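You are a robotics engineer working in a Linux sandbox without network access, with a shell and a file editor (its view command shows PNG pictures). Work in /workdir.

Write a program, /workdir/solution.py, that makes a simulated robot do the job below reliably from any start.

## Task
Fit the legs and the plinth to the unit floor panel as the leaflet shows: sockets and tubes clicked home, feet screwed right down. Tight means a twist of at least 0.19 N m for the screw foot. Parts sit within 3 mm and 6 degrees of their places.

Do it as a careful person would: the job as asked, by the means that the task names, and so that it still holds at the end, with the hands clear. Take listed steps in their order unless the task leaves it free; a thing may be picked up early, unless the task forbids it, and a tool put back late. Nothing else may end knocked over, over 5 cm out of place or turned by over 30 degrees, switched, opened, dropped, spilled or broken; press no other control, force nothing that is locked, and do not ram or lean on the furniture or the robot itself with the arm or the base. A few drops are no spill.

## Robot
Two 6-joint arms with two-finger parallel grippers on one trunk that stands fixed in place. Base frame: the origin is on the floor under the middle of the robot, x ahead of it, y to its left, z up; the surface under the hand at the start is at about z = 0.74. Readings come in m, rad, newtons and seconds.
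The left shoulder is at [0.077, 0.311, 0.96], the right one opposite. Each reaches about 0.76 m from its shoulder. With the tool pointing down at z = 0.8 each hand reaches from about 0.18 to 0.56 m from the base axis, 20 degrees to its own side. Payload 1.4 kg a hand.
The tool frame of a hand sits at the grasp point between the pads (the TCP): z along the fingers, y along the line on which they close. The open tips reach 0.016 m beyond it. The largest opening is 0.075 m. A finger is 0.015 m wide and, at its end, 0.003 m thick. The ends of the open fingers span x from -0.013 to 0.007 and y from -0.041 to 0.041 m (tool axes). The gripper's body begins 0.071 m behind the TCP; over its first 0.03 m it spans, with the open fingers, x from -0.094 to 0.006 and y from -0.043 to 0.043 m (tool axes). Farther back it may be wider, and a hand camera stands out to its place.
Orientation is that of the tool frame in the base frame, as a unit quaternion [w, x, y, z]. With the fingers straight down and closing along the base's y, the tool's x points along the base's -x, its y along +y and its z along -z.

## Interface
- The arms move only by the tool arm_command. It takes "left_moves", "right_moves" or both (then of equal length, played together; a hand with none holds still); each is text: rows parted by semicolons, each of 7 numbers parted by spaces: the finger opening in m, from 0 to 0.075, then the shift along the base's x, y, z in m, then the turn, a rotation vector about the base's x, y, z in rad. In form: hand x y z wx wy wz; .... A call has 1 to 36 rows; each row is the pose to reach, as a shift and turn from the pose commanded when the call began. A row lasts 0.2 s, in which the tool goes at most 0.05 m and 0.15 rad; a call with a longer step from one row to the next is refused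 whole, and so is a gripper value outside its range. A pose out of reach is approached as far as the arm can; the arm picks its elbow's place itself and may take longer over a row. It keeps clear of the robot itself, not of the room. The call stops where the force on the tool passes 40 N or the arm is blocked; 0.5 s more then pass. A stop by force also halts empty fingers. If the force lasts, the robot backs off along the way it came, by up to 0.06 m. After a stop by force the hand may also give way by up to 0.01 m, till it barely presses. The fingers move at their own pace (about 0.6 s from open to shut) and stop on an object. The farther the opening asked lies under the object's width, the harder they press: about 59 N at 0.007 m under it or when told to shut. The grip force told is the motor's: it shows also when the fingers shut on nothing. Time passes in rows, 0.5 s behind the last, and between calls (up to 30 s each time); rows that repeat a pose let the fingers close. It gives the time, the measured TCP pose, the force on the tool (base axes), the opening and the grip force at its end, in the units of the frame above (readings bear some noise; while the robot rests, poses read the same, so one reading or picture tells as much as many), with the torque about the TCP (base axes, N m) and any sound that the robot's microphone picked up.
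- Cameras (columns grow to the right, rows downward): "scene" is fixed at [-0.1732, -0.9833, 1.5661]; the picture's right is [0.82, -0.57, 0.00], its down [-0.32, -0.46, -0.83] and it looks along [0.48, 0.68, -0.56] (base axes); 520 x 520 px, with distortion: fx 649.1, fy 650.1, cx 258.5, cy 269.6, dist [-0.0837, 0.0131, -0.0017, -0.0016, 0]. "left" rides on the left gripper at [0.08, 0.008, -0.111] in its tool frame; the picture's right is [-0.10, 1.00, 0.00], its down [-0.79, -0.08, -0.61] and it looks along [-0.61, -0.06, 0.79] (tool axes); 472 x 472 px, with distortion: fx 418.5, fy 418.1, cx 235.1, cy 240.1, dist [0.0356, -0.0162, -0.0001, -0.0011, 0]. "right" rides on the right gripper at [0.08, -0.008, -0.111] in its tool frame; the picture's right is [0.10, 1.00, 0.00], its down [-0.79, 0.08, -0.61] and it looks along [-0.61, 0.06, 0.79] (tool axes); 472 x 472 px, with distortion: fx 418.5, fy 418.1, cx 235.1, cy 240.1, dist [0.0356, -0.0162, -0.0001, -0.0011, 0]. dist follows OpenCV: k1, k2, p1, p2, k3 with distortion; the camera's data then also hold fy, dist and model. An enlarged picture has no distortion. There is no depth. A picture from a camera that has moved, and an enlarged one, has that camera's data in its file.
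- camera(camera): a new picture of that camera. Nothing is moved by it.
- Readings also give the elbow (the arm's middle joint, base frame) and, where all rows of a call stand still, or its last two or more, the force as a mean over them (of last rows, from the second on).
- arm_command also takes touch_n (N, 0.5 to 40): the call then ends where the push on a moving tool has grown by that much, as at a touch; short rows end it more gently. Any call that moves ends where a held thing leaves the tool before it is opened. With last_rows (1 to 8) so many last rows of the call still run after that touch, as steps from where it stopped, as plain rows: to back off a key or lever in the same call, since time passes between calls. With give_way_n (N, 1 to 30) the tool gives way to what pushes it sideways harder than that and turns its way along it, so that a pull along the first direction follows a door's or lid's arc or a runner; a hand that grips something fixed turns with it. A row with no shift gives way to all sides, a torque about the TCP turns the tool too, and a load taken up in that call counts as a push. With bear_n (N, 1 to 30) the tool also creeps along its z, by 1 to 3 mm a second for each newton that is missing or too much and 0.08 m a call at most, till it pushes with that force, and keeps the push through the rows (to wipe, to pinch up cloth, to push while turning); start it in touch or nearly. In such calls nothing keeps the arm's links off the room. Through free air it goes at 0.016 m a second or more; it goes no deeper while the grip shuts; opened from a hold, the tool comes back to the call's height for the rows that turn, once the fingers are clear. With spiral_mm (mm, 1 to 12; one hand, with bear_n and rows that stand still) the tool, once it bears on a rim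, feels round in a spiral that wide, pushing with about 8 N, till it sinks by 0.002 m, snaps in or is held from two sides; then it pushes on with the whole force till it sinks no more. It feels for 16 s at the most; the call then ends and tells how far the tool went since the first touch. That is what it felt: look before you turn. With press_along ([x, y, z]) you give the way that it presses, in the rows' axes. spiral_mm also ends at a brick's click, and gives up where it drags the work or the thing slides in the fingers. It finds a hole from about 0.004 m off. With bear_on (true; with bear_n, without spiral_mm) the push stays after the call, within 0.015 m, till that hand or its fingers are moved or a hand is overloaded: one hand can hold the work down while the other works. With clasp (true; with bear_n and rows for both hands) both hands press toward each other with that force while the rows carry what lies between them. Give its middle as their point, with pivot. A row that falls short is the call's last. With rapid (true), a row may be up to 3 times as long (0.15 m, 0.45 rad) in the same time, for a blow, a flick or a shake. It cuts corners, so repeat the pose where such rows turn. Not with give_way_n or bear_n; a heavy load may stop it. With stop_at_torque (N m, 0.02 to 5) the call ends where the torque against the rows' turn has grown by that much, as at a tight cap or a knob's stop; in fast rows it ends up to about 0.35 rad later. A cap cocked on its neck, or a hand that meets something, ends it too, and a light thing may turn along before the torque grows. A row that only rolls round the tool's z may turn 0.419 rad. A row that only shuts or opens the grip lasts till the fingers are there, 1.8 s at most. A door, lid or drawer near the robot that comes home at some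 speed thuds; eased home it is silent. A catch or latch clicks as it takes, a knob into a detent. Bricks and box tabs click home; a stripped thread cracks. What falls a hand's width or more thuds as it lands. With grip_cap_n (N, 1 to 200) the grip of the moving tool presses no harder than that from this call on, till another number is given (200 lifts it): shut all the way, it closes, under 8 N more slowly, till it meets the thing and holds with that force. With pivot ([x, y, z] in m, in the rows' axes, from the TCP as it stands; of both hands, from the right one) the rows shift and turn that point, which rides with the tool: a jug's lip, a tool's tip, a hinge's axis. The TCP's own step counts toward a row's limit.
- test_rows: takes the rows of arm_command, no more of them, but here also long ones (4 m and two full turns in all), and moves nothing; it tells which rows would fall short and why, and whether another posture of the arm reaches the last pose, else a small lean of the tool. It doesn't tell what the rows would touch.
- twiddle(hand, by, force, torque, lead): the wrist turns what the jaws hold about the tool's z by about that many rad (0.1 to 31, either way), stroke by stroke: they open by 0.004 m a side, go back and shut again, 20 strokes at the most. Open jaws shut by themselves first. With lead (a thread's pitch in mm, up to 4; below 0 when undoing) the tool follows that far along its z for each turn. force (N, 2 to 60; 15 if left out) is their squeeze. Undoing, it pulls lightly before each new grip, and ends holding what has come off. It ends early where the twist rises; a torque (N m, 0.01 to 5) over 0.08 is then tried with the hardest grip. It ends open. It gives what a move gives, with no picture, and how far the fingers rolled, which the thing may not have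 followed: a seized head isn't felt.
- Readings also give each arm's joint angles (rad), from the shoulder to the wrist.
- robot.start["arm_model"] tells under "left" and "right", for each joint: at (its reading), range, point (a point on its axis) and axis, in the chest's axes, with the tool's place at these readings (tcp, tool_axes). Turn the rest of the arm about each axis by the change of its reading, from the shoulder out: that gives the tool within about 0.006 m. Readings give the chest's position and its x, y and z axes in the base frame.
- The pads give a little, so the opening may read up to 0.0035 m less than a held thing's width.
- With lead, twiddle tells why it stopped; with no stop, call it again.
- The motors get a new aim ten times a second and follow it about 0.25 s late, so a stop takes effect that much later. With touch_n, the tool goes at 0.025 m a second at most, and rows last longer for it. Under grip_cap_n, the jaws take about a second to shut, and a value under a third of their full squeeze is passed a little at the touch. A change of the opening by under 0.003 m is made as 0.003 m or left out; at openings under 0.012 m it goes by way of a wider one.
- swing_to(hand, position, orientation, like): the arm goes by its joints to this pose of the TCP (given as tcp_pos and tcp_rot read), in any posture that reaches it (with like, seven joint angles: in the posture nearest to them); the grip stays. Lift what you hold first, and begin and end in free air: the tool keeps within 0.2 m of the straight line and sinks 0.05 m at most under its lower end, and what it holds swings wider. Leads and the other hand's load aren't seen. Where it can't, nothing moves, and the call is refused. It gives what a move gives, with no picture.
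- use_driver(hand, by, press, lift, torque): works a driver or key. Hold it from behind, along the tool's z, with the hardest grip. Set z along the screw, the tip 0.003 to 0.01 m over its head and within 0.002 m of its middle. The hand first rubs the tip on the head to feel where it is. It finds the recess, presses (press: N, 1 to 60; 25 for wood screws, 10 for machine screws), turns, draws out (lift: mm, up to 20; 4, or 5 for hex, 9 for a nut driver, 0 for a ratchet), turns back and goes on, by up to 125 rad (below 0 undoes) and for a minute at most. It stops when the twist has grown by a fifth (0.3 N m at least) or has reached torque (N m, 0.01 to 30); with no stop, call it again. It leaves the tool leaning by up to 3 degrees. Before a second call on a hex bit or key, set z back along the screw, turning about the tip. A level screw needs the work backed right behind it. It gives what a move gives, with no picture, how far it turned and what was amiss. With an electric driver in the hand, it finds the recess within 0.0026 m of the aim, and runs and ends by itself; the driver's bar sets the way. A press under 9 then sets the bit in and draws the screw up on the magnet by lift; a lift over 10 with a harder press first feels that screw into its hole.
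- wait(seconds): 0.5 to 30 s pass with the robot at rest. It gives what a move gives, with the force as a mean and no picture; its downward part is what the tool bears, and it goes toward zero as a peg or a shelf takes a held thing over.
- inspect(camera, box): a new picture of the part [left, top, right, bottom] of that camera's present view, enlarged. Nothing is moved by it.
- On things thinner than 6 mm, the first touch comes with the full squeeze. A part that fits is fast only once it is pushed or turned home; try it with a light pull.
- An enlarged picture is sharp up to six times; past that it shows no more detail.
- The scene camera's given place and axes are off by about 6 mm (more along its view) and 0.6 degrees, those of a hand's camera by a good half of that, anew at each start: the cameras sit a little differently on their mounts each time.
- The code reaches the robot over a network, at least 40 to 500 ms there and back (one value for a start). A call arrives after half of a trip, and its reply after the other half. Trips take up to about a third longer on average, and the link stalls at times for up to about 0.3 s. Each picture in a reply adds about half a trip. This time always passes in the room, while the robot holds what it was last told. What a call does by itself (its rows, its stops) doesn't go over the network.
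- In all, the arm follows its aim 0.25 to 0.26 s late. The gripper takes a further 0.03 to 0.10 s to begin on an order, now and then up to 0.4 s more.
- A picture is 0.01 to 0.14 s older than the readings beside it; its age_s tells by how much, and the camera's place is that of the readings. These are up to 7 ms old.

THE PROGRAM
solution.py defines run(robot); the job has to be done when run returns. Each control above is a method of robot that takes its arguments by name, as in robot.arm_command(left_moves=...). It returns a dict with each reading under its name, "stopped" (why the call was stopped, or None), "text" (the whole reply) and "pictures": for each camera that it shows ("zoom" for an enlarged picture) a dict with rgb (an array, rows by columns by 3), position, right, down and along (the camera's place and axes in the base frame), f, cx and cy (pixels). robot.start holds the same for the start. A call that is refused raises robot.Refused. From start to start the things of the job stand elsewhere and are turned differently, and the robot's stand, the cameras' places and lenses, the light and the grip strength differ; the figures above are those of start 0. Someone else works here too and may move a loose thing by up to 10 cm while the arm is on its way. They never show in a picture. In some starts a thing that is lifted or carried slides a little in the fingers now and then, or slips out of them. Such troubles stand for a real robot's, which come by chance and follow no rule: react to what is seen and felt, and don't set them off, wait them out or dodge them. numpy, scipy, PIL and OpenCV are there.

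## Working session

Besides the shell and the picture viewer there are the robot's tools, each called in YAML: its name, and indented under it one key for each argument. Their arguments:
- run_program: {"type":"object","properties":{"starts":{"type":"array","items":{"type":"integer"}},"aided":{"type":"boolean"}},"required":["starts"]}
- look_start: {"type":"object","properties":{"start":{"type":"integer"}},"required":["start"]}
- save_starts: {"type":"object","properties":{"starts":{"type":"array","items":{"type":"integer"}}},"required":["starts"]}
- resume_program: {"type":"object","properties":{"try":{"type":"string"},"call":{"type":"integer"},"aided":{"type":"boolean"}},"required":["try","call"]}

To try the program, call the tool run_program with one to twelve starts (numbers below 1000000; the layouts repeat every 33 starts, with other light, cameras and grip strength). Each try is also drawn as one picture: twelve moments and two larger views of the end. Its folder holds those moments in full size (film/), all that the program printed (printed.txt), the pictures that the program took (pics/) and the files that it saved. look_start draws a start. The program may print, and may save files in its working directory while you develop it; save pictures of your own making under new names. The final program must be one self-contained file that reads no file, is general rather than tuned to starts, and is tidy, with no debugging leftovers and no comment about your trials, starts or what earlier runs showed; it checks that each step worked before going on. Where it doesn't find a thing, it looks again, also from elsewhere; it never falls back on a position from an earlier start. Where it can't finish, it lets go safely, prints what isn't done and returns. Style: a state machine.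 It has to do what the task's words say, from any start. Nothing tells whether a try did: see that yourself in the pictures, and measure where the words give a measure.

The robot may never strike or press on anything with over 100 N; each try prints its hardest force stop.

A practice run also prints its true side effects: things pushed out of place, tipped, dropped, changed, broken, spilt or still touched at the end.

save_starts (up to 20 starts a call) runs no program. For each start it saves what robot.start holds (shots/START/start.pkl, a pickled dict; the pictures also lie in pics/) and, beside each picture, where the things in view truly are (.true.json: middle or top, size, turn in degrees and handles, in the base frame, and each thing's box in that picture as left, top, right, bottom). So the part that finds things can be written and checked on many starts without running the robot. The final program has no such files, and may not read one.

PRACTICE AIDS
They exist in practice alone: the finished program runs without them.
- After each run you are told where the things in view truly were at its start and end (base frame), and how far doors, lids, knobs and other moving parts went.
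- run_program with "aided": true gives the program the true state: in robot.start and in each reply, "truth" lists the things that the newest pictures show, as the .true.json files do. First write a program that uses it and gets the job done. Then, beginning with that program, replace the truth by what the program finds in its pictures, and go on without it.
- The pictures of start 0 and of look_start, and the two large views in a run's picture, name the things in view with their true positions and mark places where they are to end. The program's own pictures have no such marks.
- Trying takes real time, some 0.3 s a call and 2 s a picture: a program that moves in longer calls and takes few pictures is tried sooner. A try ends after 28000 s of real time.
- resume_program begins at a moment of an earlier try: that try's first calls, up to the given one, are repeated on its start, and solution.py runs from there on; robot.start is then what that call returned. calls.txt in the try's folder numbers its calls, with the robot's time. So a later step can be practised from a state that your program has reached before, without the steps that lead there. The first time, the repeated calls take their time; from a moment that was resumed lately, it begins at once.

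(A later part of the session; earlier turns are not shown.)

View /tmp/a.png

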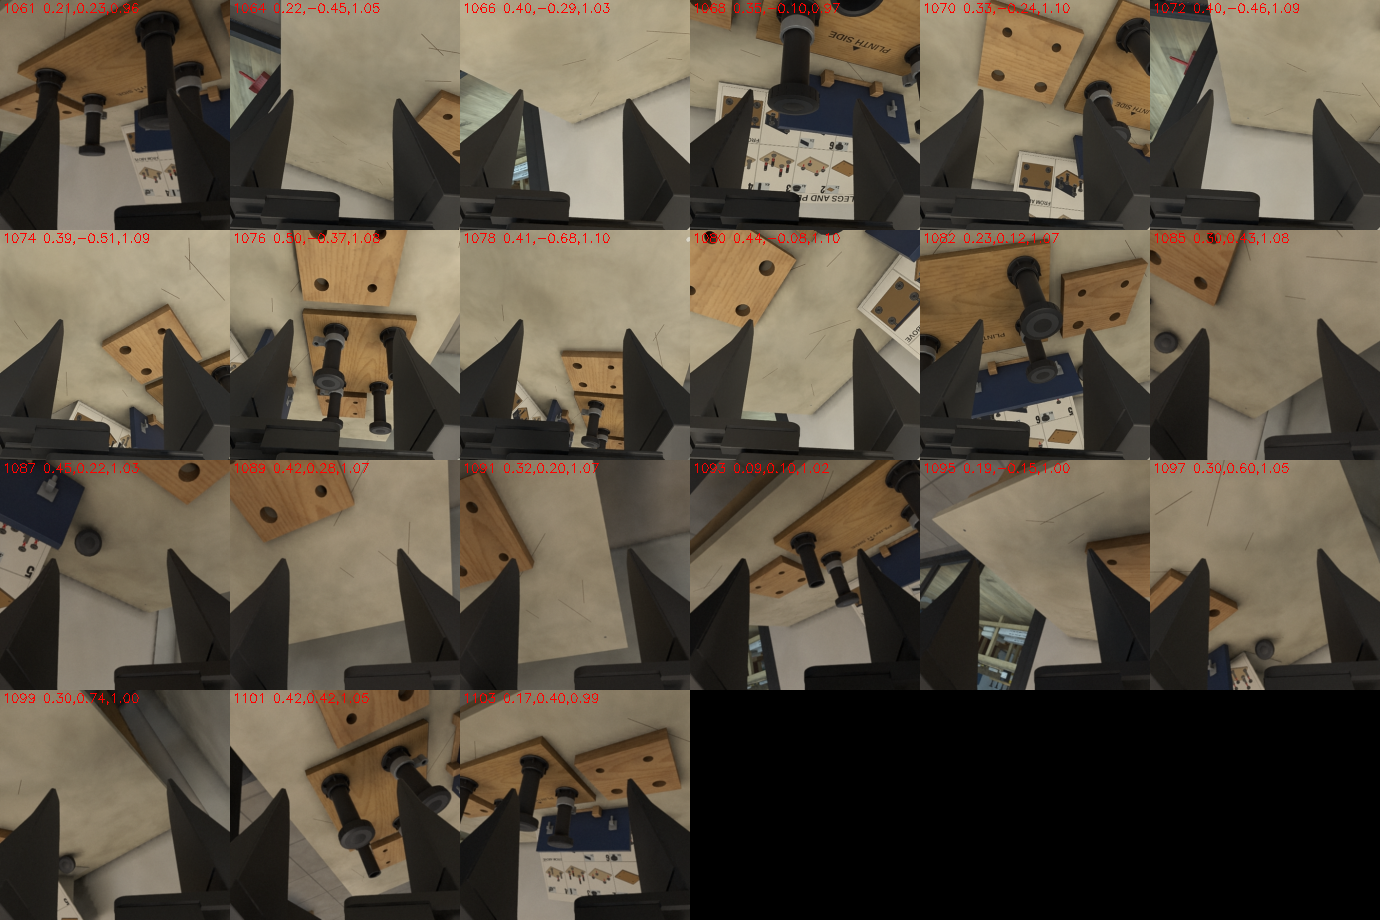

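```bash
cd /workdir; ls; ls src dev; wc src/*; cat src/30_things.py
```

```text
__pycache__
cache
dev
pics
runs
shots
solution.py
src
src_031
src_033
src_035
src_038
src_039
src_043
src_046
src_049
src_051
src_052
start0
dev:
aim.py
base.py
bite.py
brk.py
build.sh
cal0.py
cal1.py
cal2.py
cal3.py
cal_0.pkl
cal_17.pkl
cal_6.pkl
chk.py
chk2.py
cl.py
e1.py
e2.py
e3.py
e4.py
e5.py
e6.py
ed.py
feas.py
ff.py
ff2.py
fin.py
fr1.py
harness.py
j1.py
j2.py
j3.py
jl.py
kin.py
kin0.py
layouts.py
lg.py
lib.py
mont.py
p.py
pics.py
pk.py
pk2.py
pl.sh
q.py
r1.py
r2.py
r3.py
r4.py
r5.py
reach.py
rp.py
s.sh
see.py
shape.py
st.py
sv.py
t1.py
t2.py
t3.py
t4.py
t5.py
tone.py
tone2.py
tr.sh
x1.py
x10.py
x2.py
x20.py
x21.py
x22.py
x3.py
x30.py
x4.py
x40.py
x41.py
x42.py
x43.py
x5.py
x52.py
x53.py
x6.py
x7.py
x8.py
x9.py

src:
00_head.py
10_geometry.py
20_arm.py
30_things.py
40_vision.py
45_finding.py
50_planner.py
55_grips.py
60_rig.py
65_calibration.py
70_handling.py
72_fitting.py
75_screwing.py
80_plinth.py
90_job.py
    21     80    575 src/00_head.py
    93    338   2610 src/10_geometry.py
   200   1196   9635 src/20_arm.py
    87    678   5122 src/30_things.py
   290   2129  17369 src/40_vision.py
   194   1407  10751 src/45_finding.py
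   141    984   7705 src/50_planner.py
   190   1511  10719 src/55_grips.py
   201   1186  10748 src/60_rig.py
    90    615   5105 src/65_calibration.py
   142    782   6622 src/70_handling.py
   189   1246  11151 src/72_fitting.py
    92    639   4947 src/75_screwing.py
   549   3887  31586 src/80_plinth.py
   238   1007  10651 src/90_job.py
  2717  17685 145296 total
# ---------------------------------------------------------------- the things, as sets of convex pieces

class Piece:
    """A box in the frame of its thing, given in mm."""

    def __init__(self, xs, ys, zs):
        bounds = np.array([xs, ys, zs]) / 1000
        self.centre, self.half = bounds.mean(1), np.abs(bounds[:, 1] - bounds[:, 0]) / 2
        self.corners = self.skin = self.centre + self.half * list(itertools.product((-1, 1), repeat=3))

    def beyond(self, offset):
        return offset - self.half

    def distance(self, points):
        beyond = self.beyond(np.abs(points - self.centre))
        return norm(np.maximum(beyond, 0)) + np.minimum(beyond.max(-1), 0)


class Drum(Piece):
    """An upright cylinder; foot and crown say how far in and how far along its two rims are cut back."""

    def __init__(self, radius, low, high, x=0, y=0, foot=(0.6, 0.6), crown=(0.6, 0.6)):
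        super().__init__((x - radius, x + radius), (y - radius, y + radius), (low, high))
        around = np.c_[np.cos(np.arange(40) * np.pi / 20), np.sin(np.arange(40) * np.pi / 20)]
        rings = [(radius - foot[0], low), (radius, low + foot[1]), (radius, high - crown[1]), (radius - crown[0], high)]
        self.corners = np.vstack([np.c_[r * around + (x, y), np.full(40, z)] for r, z in rings]) / 1000
        self.skin = self.corners[40:120:5]

    def beyond(self, offset):
        return np.stack([norm(offset[..., :2]) - self.half[0], offset[..., 2] - self.half[2]], -1)


class Kind:
    """A sort of thing. looks: the parts of it whose outlines show in pictures; rests: the tilts at which it lies still."""

    def __init__(self, name, tone, pieces, rests=(0,), looks=None):
        self.name, self.tone, self.pieces, self.rests, self.looks = name, tone, pieces, rests, looks or [self]
        self.corners = np.vstack([piece.corners for piece in pieces])
        self.middle = (self.corners.min(0) + self.corners.max(0)) / 2
        self.radius = norm(self.corners - self.middle).max()
        self.skin = np.vstack([piece.skin for piece in pieces])

    def resting(self, x, y, floor, yaw=0.0, tilt=0.0):
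        """The pose on a floor, with the middle over x, y."""
        pose = spin("z", yaw) @ spin("y", tilt) @ shift(*-self.middle)
        return moved(pose, (x, y, floor - place(pose, self.corners)[:, 2].min()))


class Thing:
    def __init__(self, kind, pose):
        self.kind, self.pose = kind, pose
        self.seat, self.home, self.turned, self.vote = None, False, 0.0, 0.0

    @property
    def middle(self):
        return place(self.pose, self.kind.middle[None])[0]


# Panel: origin in the middle of its top, y to the plinth side. Socket: origin under the flange. Tube: origin at the
# closed end. Foot: origin at the end of the thread. Clip: origin under the ring, y to the eye. Plinth: origin in the
# middle of its face's lower edge, pins toward -y.
HOLES = np.array([(-0.105, 0.048, 0), (0.105, 0.048, 0), (-0.105, -0.075, 0), (0.105, -0.075, 0)])
HOLE_RADIUS = 0.0075
PANEL = Kind("panel", "wood", [Piece((-150, 150), (-115, 115), (-18, 0))])
HOLDER = Kind("holder", "wood", [Piece((-80, 80), (-80, 80), (-22, 0))])
SOCKET = Kind("socket", "black", [Drum(7, -12, 0), Drum(28, 0, 3.2, foot=(0, 0), crown=(0, 0)),
                                  Drum(21.1, 3, 24, crown=(1, 1))], (0, 30, 109, 180))
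TUBE = Kind("tube", "black", [Drum(16, 0, 100)], (0, 90))
FOOT = Kind("foot", "black", [Drum(11.9, 0, 16, foot=(1.8, 1.8)), Drum(16, 16, 27),
                              Drum(27.2, 26.5, 40, foot=(0.2, 0.2), crown=(7, 1.6))], (0, 59, 90, 180))
CLIP = Kind("clip", "grey", [Drum(20.8, 0, 16, foot=(0.2, 0.2), crown=(0.2, 0.2)), Piece((-5, 5), (19, 31), (0, 16)),
                             Drum(7.75, 0, 16, y=37, foot=(0.2, 0.2), crown=(0.2, 0.2))])
BRACKETS = Kind("brackets", "pale", [piece for x in (-105, 105) for piece in (
    Piece((x - 11, x + 11), (-1.5, 0), (38, 64)), Piece((x - 4.8, x + 4.8), (-14.3, 0), (41.5, 51)),
    Drum(3, 26.3, 42, x, -9.5, foot=(1.2, 1.5)))])
BOARD = Kind("board", "navy", [Piece((-150, 150), (0, 16), (0, 120))])
PLINTH = Kind("plinth", "navy", BOARD.pieces + BRACKETS.pieces, looks=[BOARD, BRACKETS])
# How high over the panel each part sits when it is home, and how far it has then gone in.
SEATS = {SOCKET: (0.0, 0.012), TUBE: (0.0048, 0.0192), CLIP: (0.024, 0.0808), FOOT: (0.0888, 0.016)}
THREAD_LENGTH, THREAD_PITCH = 0.009, 0.003
PLINTH_SEAT = shift(y=0.0945)
PLATFORM = Kind("platform", None, [Piece((-110, 165), (-430, 430), (700, 835)), Drum(35, 830, 1600, x=-70),
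                                   Drum(55, 830, 1010, 60, -300), Drum(55, 830, 1010, 60, 300)])
UNSEEN = Kind("unseen things", None, [Piece((150, 1100), (-800, 800), (700, 885)), Piece((640, 1100), (-800, 800), (700, 1100))])
UNSEEN_WALL = Kind("unseen wall", None, [Piece((-400, 1100), (590, 800), (700, 1600))])
ROOM = Kind("walls and leaflet", None, [Piece((-900, 700), (745, 900), (0, 900)), Piece((520, 700), (-900, 900), (0, 900)),
                                        Piece((295, 520), (-230, 230), (0, 80)), Piece((335, 520), (-230, 230), (0, 330))])
```

```bash
cd /workdir; cat src/55_grips.py; cat src/90_job.py
```

```text
# ---------------------------------------------------------------- grips, and the moves that bring a part to its seat

PAD = np.array([-0.003, 0.0, 0.008])
YAWS = spin("z", np.arange(0, 360, 10) * DEG)
LIFT = 0.02
HOVER = 0.008
FUSSY = 5.0
DRAG_OPENING = 0.056
GENTLE, FIRM = 6, 200
# The tilts at which a part may be left for a new grip. A foot that leans only a little rights itself.
LEANING_RESTS = {SOCKET: (30, 109), TUBE: (90,), CLIP: (), FOOT: (12, 59, 90)}


def across(heights, tilts, width):
    """Grips that close across a thing's axis at these heights: tool poses, the thing's widths, and the squeezes."""
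    heights, tilts = np.broadcast_arrays(heights, tilts)
    return shift(z=heights) @ pointing(0, tilts * DEG) @ shift(*-PAD), np.full(len(tilts), width), np.full(len(tilts), FIRM)


def by_the_rim():
    """The same for grips on both faces of a foot's plate. They reach far, as the hand can lie low on its side.

    The plate is a wedge, so the fingers go in up to the neck and squeeze gently.
    """
    tilts, rolls = grid((88, 80, 72, 66), (-90, 90))
    poses = shift(-0.011, 0, 0.0332) @ pointing(0, tilts * DEG) @ spin("z", rolls * DEG) @ shift(0.003, 0, -0.016)
    return poses, np.full(len(tilts), 0.02), np.full(len(tilts), GENTLE)


def grips_on(kind):
    """The grips on a kind of part, in its frame; the poses are laid out as turns about its axis by styles."""
    slight, steep, under = np.arange(-40, 61, 5), np.arange(70, 121, 10), np.arange(130, 231, 10)
    raised = 0.003 * np.minimum(np.abs(slight) / 25, 1)
    if kind is SOCKET:
        families = [across(0.0225 + raised, slight, 0.042), across(0.016, np.r_[steep, -steep, -50, -60], 0.042),
                    across(0.004, under, 0.056)]
    elif kind is TUBE:
        families = [across(*grid([0.025, 0.05, 0.075], np.arange(0, 360, 10)), 0.032)]
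    elif kind is CLIP:
        families = [across(0.0115 + raised, slight, 0.042)]
    else:
        families = [across(0.032, np.r_[slight, steep, -steep, -50, -60], 0.055), across(0.028, under, 0.055), by_the_rim()]
    poses, widths, squeezes = (np.concatenate(column) for column in zip(*families))
    return YAWS[:, None] @ poses, widths, squeezes


GRIPS = {kind: grips_on(kind) for kind in SEATS}


def opening_for(width):
    return np.minimum(width + np.minimum(0.022, 0.78 * width), OPEN)


def way_out(tools, rise):
    """The tool poses above, along the faces of the pads, and farther out, to look from."""
    up = unit(UP - axis_of(tools, "y") * tools[..., 2, 1:2])
    back = up - axis_of(tools, "z")
    risen = moved(tools, rise * up)
    return risen, moved(risen, 0.04 * back / np.maximum(norm(back), 0.1)[..., None])


def effort(arm, tools, rise, things, openings, fussy=1.0, spare=1.0):
    """How awkward it is to work at the tool poses and to come and go; infinite where there is too little to spare."""
    costs = np.full(tools.shape[:-2], np.inf)
    able = (arm.solve(tools)[1] > 0.03 * spare) & (tools[..., 2, 2] < 0)
    tools, openings = tools[able], np.broadcast_to(openings, able.shape)[able]
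    joints, room = arm.solve(np.array([tools, *way_out(tools, rise)]))
    room, balls = room.min(0), balls_of(arm, joints, openings)
    below = room_around(*balls, [thing for thing in things if thing.kind.tone == "wood"]).min(0)
    beside = np.minimum(room_around(*balls, [thing for thing in things if thing.kind.tone != "wood"], 0),
                        body_room(arm, joints, openings)).min(0)
    stretch = np.maximum(-0.72 - joints[0, :, 2], 0)
    cost = (fussy * (lean_of(tools @ spin("x", np.pi)) ** 2 + 3 * tools[:, 2, 1] ** 2) + 5 * (fussy - 1) * stretch ** 2
            + 0.1 * norm(joints[0, :, 4:]) ** 2 + 0.03 / np.maximum(room, 0.01)
            + 2 * np.maximum(1 - below / 0.008, 0) ** 2 + 2 * np.maximum(1 - beside / 0.011, 0) ** 2)
    for failed in arm.failures:
        cost += 3 * np.exp(-(norm(origin(tools - failed)) / 0.04) ** 2 - 2 * np.sum((tools - failed)[:, :3, :3] ** 2, (1, 2)))
    costs[able] = np.where((room > 0.03 * spare) & (np.minimum(below, beside) > 0.004 * spare - 0.003), cost, np.inf)
    return costs


class Station:
    """A pose at which a part is taken or left, with the effort of each grip (arms by turns by styles).

    role: "seat", "rest", "source", or "cramped source", where the fingers open only a little wider than the part and
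    may brush its neighbours. Gentle grips are a last resort, and do not serve at a seat.
    """

    def __init__(self, arms, part, things, role):
        self.pose, self.final, cramped = part.pose, role == "seat", role == "cramped source"
        rise, fussy = (SEATS[part.kind][1] + HOVER, FUSSY) if self.final else (LIFT, 1.0)
        grips, widths, squeezes = GRIPS[part.kind]
        self.openings = widths + 0.011 if cramped else opening_for(widths)
        self.taking = np.where(squeezes == FIRM, 0, np.inf if self.final else 1.5) + [
            effort(arm, part.pose @ grips, rise, things + [part], self.openings - 0.003 * cramped, fussy, 1 - 0.7 * cramped)
            for arm in arms]
        self.leaving = self.taking if part.kind is CLIP else self.taking.min(1, keepdims=True) + lean_of(part.pose)


class Move:
    """The easiest way to bring a part from one station to another in one grip."""

    def __init__(self, arms, part, start, end):
        costs = start.taking + end.leaving
        hand, turn, style = np.unravel_index(np.argmin(costs), costs.shape)
        grips, widths, squeezes = GRIPS[part.kind]
        self.grip, self.width, self.squeeze, self.opening = grips[turn, style], widths[style], squeezes[style], start.openings[style]
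        self.cost, self.arm, self.part, self.goal, self.final = costs.min(), arms[hand], part, end.pose, end.final


def free_spots(arms, panel, things):
    """A few places on the panel and on the table where there is room to leave a part."""
    x, y = grid(np.arange(-0.14, 0.2, 0.02), np.arange(-0.6, 0.61, 0.02))
    spots = np.c_[x + panel[0, 3], y + panel[1, 3], np.full(len(x), TABLE)]
    inward = np.min(PANEL.pieces[0].half[:2] - np.abs(place(inverse(panel), spots)[:, :2]), 1)
    spots[inward > 0.055, 2] = panel[2, 3]
    room = np.full(len(spots), 0.09)
    for thing in things:
        heights = (0.005, 0.03) if thing.kind is not PANEL else (0.012,)
        gaps = np.min([piece.distance(place(inverse(thing.pose), spots + height * UP))
                       for piece in thing.kind.pieces for height in heights], 0)
        room = np.minimum(room, np.where((thing.kind is PANEL) & (inward > 0.055), 1, gaps))
    room[norm(spots[:, None] - place(panel, HOLES)).min(1) < 0.045] = 0
    wishes = [(0.4, 0.0)] + [arm.base[:2] + (out, 0) for arm in arms for out in (0.3, 0.48)]
    best = {int(np.argmax(np.where(room > 0.04, 4 * room - norm(spots[:, :2] - wish), -9))) for wish in wishes}
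    return [spots[k] for k in sorted(best) if room[k] > 0.04]


def rests_at(kind, spots, tilts):
    """Poses in which a part may be left at the spots."""
    return [kind.resting(*spot, turn * DEG, tilt * DEG) for spot in spots for tilt in tilts
            for turn in (range(0, 360, 60) if kind is CLIP or tilt % 180 else [0])]


def plan_move(arms, parts, seat, panel, things, role):
    """The first move of the easiest way to bring one of the parts to the seat, by way of rests where need be; or None."""
    kind = parts[0].kind
    goal = Station(arms, Thing(kind, seat), things, "seat")
    starts = [Station(arms, part, [thing for thing in things if thing is not part], role) for part in parts]
    stations, onward, ways = [goal], [0.0], []
    spots = free_spots(arms, panel, things)
    for tilts, enough in (((), 0.0), ((0,), 1.8), (LEANING_RESTS[kind], 4.0)):
        if ways and ways[0][0] < goal.leaving.min() + enough:
            break
        stations += [Station(arms, Thing(kind, pose), things, "rest") for pose in rests_at(kind, spots, tilts)]
        steps = np.array([[np.min(start.taking + end.leaving) + 0.7 for end in stations] for start in stations])
        onward = np.append(0, np.full(len(stations) - 1, np.inf))
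        for _ in range(3):
            onward = np.minimum(onward, (steps + onward).min(1))
        moves = [(Move(arms, part, start, end), rest) for part, start in zip(parts, starts) for end, rest in zip(stations, onward)]
        ways = sorted(((move.cost + rest, move) for move, rest in moves if move.cost + rest < np.inf), key=lambda way: way[0])
    return ways[0][1] if ways else None


def tube_drags(arm, tube, others):
    """Ways to draw a lying tube away from its neighbours with the open fingers held high: tool poses, shift and opening."""
    tilts, turns = grid(np.arange(-20, 51, 10) * DEG, (0, np.pi))
    along = axis_of(tube.pose, "z")
    starts = shift(*tube.middle + 0.017 * UP) @ pointing(np.arctan2(along[1], along[0]) + turns, tilts) @ shift(*-PAD)
    line = place(tube.pose, np.outer(np.linspace(0, 0.1, 11), UP))
    for by in np.outer((0.025, -0.025), np.cross(UP, along)):
        if lean_of(tube.pose) > 1 and room_around(line + by, 0.0, others, 0) > room_around(line, 0.0, others, 0) + 0.008:
            yield starts, 1.5 * by, DRAG_OPENING


def pawings(arm, part, others):
    """The same for drawing any part nearer, with the shut fingers laid on top of it."""
    corners = place(part.pose, part.kind.corners)
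    top = corners[corners[:, 2] > corners[:, 2].max() - 0.002].mean(0)
    bearing = np.arctan2(*(top - arm.base)[1::-1])
    tilts, rolls = grid(np.arange(30, 76, 5) * DEG, (-np.pi / 2, np.pi / 2))
    starts = shift(*top - 0.007 * UP) @ pointing(bearing, tilts) @ spin("z", rolls) @ shift(0.008, 0, -0.004)
    for by in -0.045 * axis_of(spin("z", bearing + np.array([0, -40, 40, -75, 75]) * DEG), "x"):
        if all(room_around(corners + share * by + 0.004 * UP, 0.0, others, 0) > 0.002 for share in (0.5, 1)):
            yield starts, by, 0.0
            return


def plan_drag(arms, parts, things, drags):
    """The easiest of the drags on one of the parts: the arm, its tool poses at the start and the end, its opening; or None."""
    ways = []
    for part, arm in itertools.product(parts, arms):
        others = [thing for thing in things if thing is not part]
        for starts, by, opening in drags(arm, part, others):
            costs = sum(effort(arm, tools, LIFT, others, opening, spare=0.3) for tools in (starts, moved(starts, by)))
            start = starts[np.argmin(costs)]
            room = room_around(place(part.pose, part.kind.skin) + by, 0.0, others, 0)
            ways.append((costs.min() - 50 * room, arm, start, moved(start, by), opening))
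    best = min(ways, key=lambda way: way[0], default=(np.inf,))
    return best[1:] if best[0] < np.inf else None
# ---------------------------------------------------------------- the job

STEPS = [(kind, hole) for kind, count in ((SOCKET, 4), (TUBE, 4), (CLIP, 2), (FOOT, 4), (PLINTH, 1)) for hole in range(count)]
CLOSING = ["finish", "release", "withdraw", "report"]
MOST_PLANS, MOST_SETBACKS, MOST_NUDGES = 16, 9, 4


class Job:
    """A state machine: each state is a method that returns the name of the next."""

    def __init__(self, robot):
        self.rig = Rig(robot)
        self.state, self.step, self.slid, self.nudges = "calibrate", STEPS[0], False, 0
        self.move = self.dragging = self.carry = self.doubtful = None
        self.views, self.plans, self.setbacks = [], dict.fromkeys(STEPS, 0), dict.fromkeys(STEPS, 0)

    def advance(self):
        try:
            self.state = getattr(self, self.state)()
        except (Setback, self.rig.robot.Refused, ValueError, IndexError) as setback:
            print(f"{self.state}: {setback}")
            say("SETBACK", self.state, setback, "" if isinstance(setback, Setback) else traceback.format_exc())  # dev
            if getattr(setback, "where", None) is not None:
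                self.doubtful = setback.where
            self.setbacks[self.step] += 1
            if self.state in CLOSING:
                self.state = CLOSING[CLOSING.index(self.state) + 1]
            else:
                self.state = "recover" if self.setbacks[self.step] < MOST_SETBACKS else "finish"

    def undone(self):
        return [step for step in STEPS if not any(part.home for part in self.rig.fitted(*step))]

    def calibrate(self):
        rig, unseen = self.rig, [Thing(UNSEEN, shift()), Thing(UNSEEN_WALL, shift())]
        rig.things, self.views = rig.things[:1] + unseen, []
        for arm in rig.arms:
            arm.opening = 0.012
            views = rig.sweep(arm)
            rig.balance(arm.name, views)
            self.views += views
        table = Map(0.005, TABLE + 0.018)
        panel = moved(table.match(table.wood(self.views), PANEL.pieces[0].half[:2], np.arange(0, 180, 4) * DEG)[1], table.height * UP)
        points = origin(panel) + np.column_stack(grid((-0.03, 0.02), (-0.05, 0, 0.05), [0]))
        for arm in rig.arms[::-1]:
            self.views += rig.tour(arm, varied(viewpoints(arm, points, (0.26, 0.42), rig.things, 3000, margin=0.012), 12))
        rig.panel = Thing(PANEL, calibrate(rig.arms, self.views, panel))
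        rig.things = rig.obstacles(*unseen) + [rig.panel, Thing(ROOM, shift(*origin(rig.panel.pose)[:2], TABLE))]
        self.table = (origin(rig.panel.pose)[:2] + (0.07, 0), (0.27, 0.64))
        return "survey"

    def survey(self):
        rig, unseen = self.rig, Thing(UNSEEN, shift())
        area = self.table if self.doubtful is None else (self.doubtful[:2], (0.17, 0.17))
        spots = Map(0.04, TABLE + 0.018, area[0], np.array(area[1]) - 0.02).points.reshape(-1, 3)
        rig.things.append(unseen)
        try:
            views = self.views + rig.cover(spots, self.views, 4, rig.arms)
        finally:
            rig.things.remove(unseen)
        former = [thing for thing in rig.things if thing.kind.tone not in (None, "wood") and not thing.seat
                  and np.all(np.abs(thing.middle[:2] - area[0]) < np.array(area[1]) - 0.04)]
        rig.things = rig.obstacles(*former) + (find_boards(views, area, rig.panel.pose) if self.views else [])
        wanted = {kind: sum(step[0] is kind for step in STEPS) - sum(thing.kind is kind for thing in rig.things) for kind, _ in STEPS}
        found = find_things(views, area, rig.things, wanted, former, self.doubtful)
        for tube in (thing for thing in found if thing.kind is TUBE):
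            tell_ends(tube, views, [thing for thing in found if thing is not tube])
        say("survey", len(views), sum(wanted.values()) - len(found), "missing", [(thing.kind.name, round(lean_of(thing.pose) / DEG)) for thing in found])  # dev
        if KEEP and sum(wanted.values()) > len(found): dump((views, area, rig.things, wanted, found), f"survey_{SPY.n:04d}.pkl")  # dev
        rig.things += found
        self.views, self.doubtful = [], None
        return "choose"

    def choose(self):
        rig = self.rig
        if not self.undone():
            return "finish"
        self.step = kind, hole = self.undone()[0]
        self.plans[self.step] += 1
        if self.plans[self.step] > MOST_PLANS:
            return "finish"
        if rig.fitted(kind, hole):
            return "screw"
        if not rig.loose(kind):
            raise Setback(f"no {kind.name} is in sight")
        if kind is PLINTH:
            return "check_clips"
        task = (rig.arms, rig.loose(kind), rig.seat(kind, hole), rig.panel.pose, rig.things)
        for role, drags, parts in (("source", tube_drags, rig.loose(TUBE) * (kind is TUBE)),
                                   ("cramped source", pawings, rig.loose(kind))):
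            self.move = plan_move(*task, role)
            if self.move:
                break
            self.dragging = plan_drag(rig.arms, parts, rig.things, drags)
            if self.dragging:
                return "drag"
        else:
            raise Setback(f"no {kind.name} can be brought to its seat")
        say("MOVE", kind.name, hole, self.move.arm.name, self.move.part.middle.round(2), round(lean_of(self.move.part.pose) / DEG), "tilt", round(lean_of(self.move.part.pose @ self.move.grip @ spin("x", np.pi)) / DEG), "final" if self.move.final else ("rest", origin(self.move.goal).round(2), round(lean_of(self.move.goal) / DEG)), round(self.move.cost, 1))  # dev
        return "take"

    def drag(self):
        say("DRAG", self.dragging[0].name, origin(self.dragging[1]).round(3), origin(self.dragging[2]).round(3))  # dev
        drag(self.rig, *self.dragging)
        self.doubtful = origin(self.dragging[2])
        return "survey"

    def take(self):
        if not take(self.rig, self.move):
            return "choose"
        return "insert" if self.move.final else "set_down"

    def set_down(self):
        set_down(self.rig, self.move.arm, None if self.move.final else self.move.goal)
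        return "choose"

    def insert(self):
        rig, arm, (kind, hole) = self.rig, self.move.arm, self.step
        tool = best_tool(rig, arm, rig.seat(kind, hole), SEATS[kind][1] + HOVER, FUSSY)
        if tool is None:
            return "set_down"
        say("  fitting tilt", round(lean_of(tool @ spin("x", np.pi)) / DEG))  # dev
        fitting = Fitting(rig, arm, hole, tool)
        fitting.feel_in()
        fitting.send_home()
        return "choose"

    def screw(self):
        arm = screw_down(self.rig, self.rig.fitted(*self.step)[0])
        self.rig.find_panel([arm])
        verdict(self.rig, arm, self.rig.fitted(*self.step)[0])  # dev
        return "choose"

    def check_clips(self):
        rig = self.rig
        for clip in rig.fitted(CLIP):
            sight_clip(rig, clip)
        look_at_plinth(rig, rig.loose(PLINTH)[0])
        return "take_plinth" if abs(worst_turn(rig)) < CLIP_LEEWAY or blocks_clips(rig, rig.loose(PLINTH)[0]) else "turn_clip"

    def turn_clip(self):
        arm = turn_clip(self.rig, max(self.rig.fitted(CLIP), key=lambda clip: abs(turn_of(self.rig, clip))))
        self.rig.find_panel([arm])
        return "choose"

    def take_plinth(self):
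        plinth = self.rig.loose(PLINTH)[0]
        self.carry = plan_carry(self.rig, plinth, not self.slid)
        say("CARRY", describe(self.carry))  # dev
        if not self.carry.lifted:
            self.carry.slide(plinth)
            self.slid = True
            self.rig.find_panel(self.rig.arms[:1])
            return "choose"
        self.carry.take(plinth)
        if self.carry.final:
            return "hang_plinth"
        self.carry.lower(self.carry.goal)
        return "choose"

    def hang_plinth(self):
        self.carry.stand(self.carry.hang())
        self.nudges = 0
        return "check_plinth"

    def check_plinth(self):
        rig, plinth = self.rig, self.carry.plinth
        misses = np.array([sight_pin(rig, hole, plinth)[1] for hole in (0, 1)])
        plinth.pose = rig.seat(PLINTH, 0) @ shift(*misses.mean(0))
        for clip in rig.fitted(CLIP):
            clip.pose = rig.seat(*clip.seat) @ spin("z", -misses[clip.seat[1], 0] / EYE[0, 1])
            sight_clip(rig, clip)
        if norm(misses - eye_offsets(rig)).max() > 0.0075 or np.abs(misses[:, 1]).max() > 0.0045 or self.nudges > MOST_NUDGES:
            raise Setback("the plinth is not at its seat with its pins in the eyes", plinth.middle)
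        if abs(misses[:, 0].mean()) > 0.0016 + 0.0002 * self.nudges:
            return "nudge_plinth"
        plinth.seat, plinth.home = self.step, True
        return "choose"

    def nudge_plinth(self):
        self.nudges += 1
        set_straight(self.rig, self.carry.plinth)
        return "check_plinth"

    def recover(self):
        rig = self.rig
        if not rig.panel:
            return "calibrate"
        holders = [arm for arm in rig.arms if arm.load]
        again = self.setbacks[self.step] % 3 > 0
        if holders and holders[0].load.kind is PLINTH:
            if again and self.carry.final and len(holders) == len(self.carry.grips):
                return "hang_plinth"
            self.empty_hands()
            return "recover"
        for arm in rig.arms:
            rig.back_off(arm)
        rig.find_panel([arm for arm in rig.arms if not arm.load])
        if holders and again and self.move.final:
            return "insert"
        self.empty_hands()
        return "choose" if holders else "survey"

    def empty_hands(self):
        for arm in self.rig.arms:
            if arm.load and arm.load.kind is PLINTH:
                self.carry.lower(parking(self.rig) if self.carry.final else self.carry.goal)
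            elif arm.load:
                set_down(self.rig, arm)

    def finish(self):
        self.empty_hands()
        return "withdraw"

    def release(self):
        for arm in self.rig.arms:
            if arm.load:
                put_down_here(self.rig, arm)
        return "withdraw"

    def withdraw(self):
        for arm in self.rig.arms:
            self.rig.back_off(arm)
        for arm in self.rig.arms:
            self.rig.park(arm)
        return "report"

    def report(self):
        names = [f"{kind.name} {hole + 1}" for kind, hole in self.undone()]
        print("not done: " + ", ".join(names) if names else "legs and plinth are fitted")
        say("END", names[:1], sum(self.setbacks.values()), "setbacks")  # dev
        return "done"


def run(robot):
    job = Job(robot)
    while job.state != "done":
        job.advance()
```

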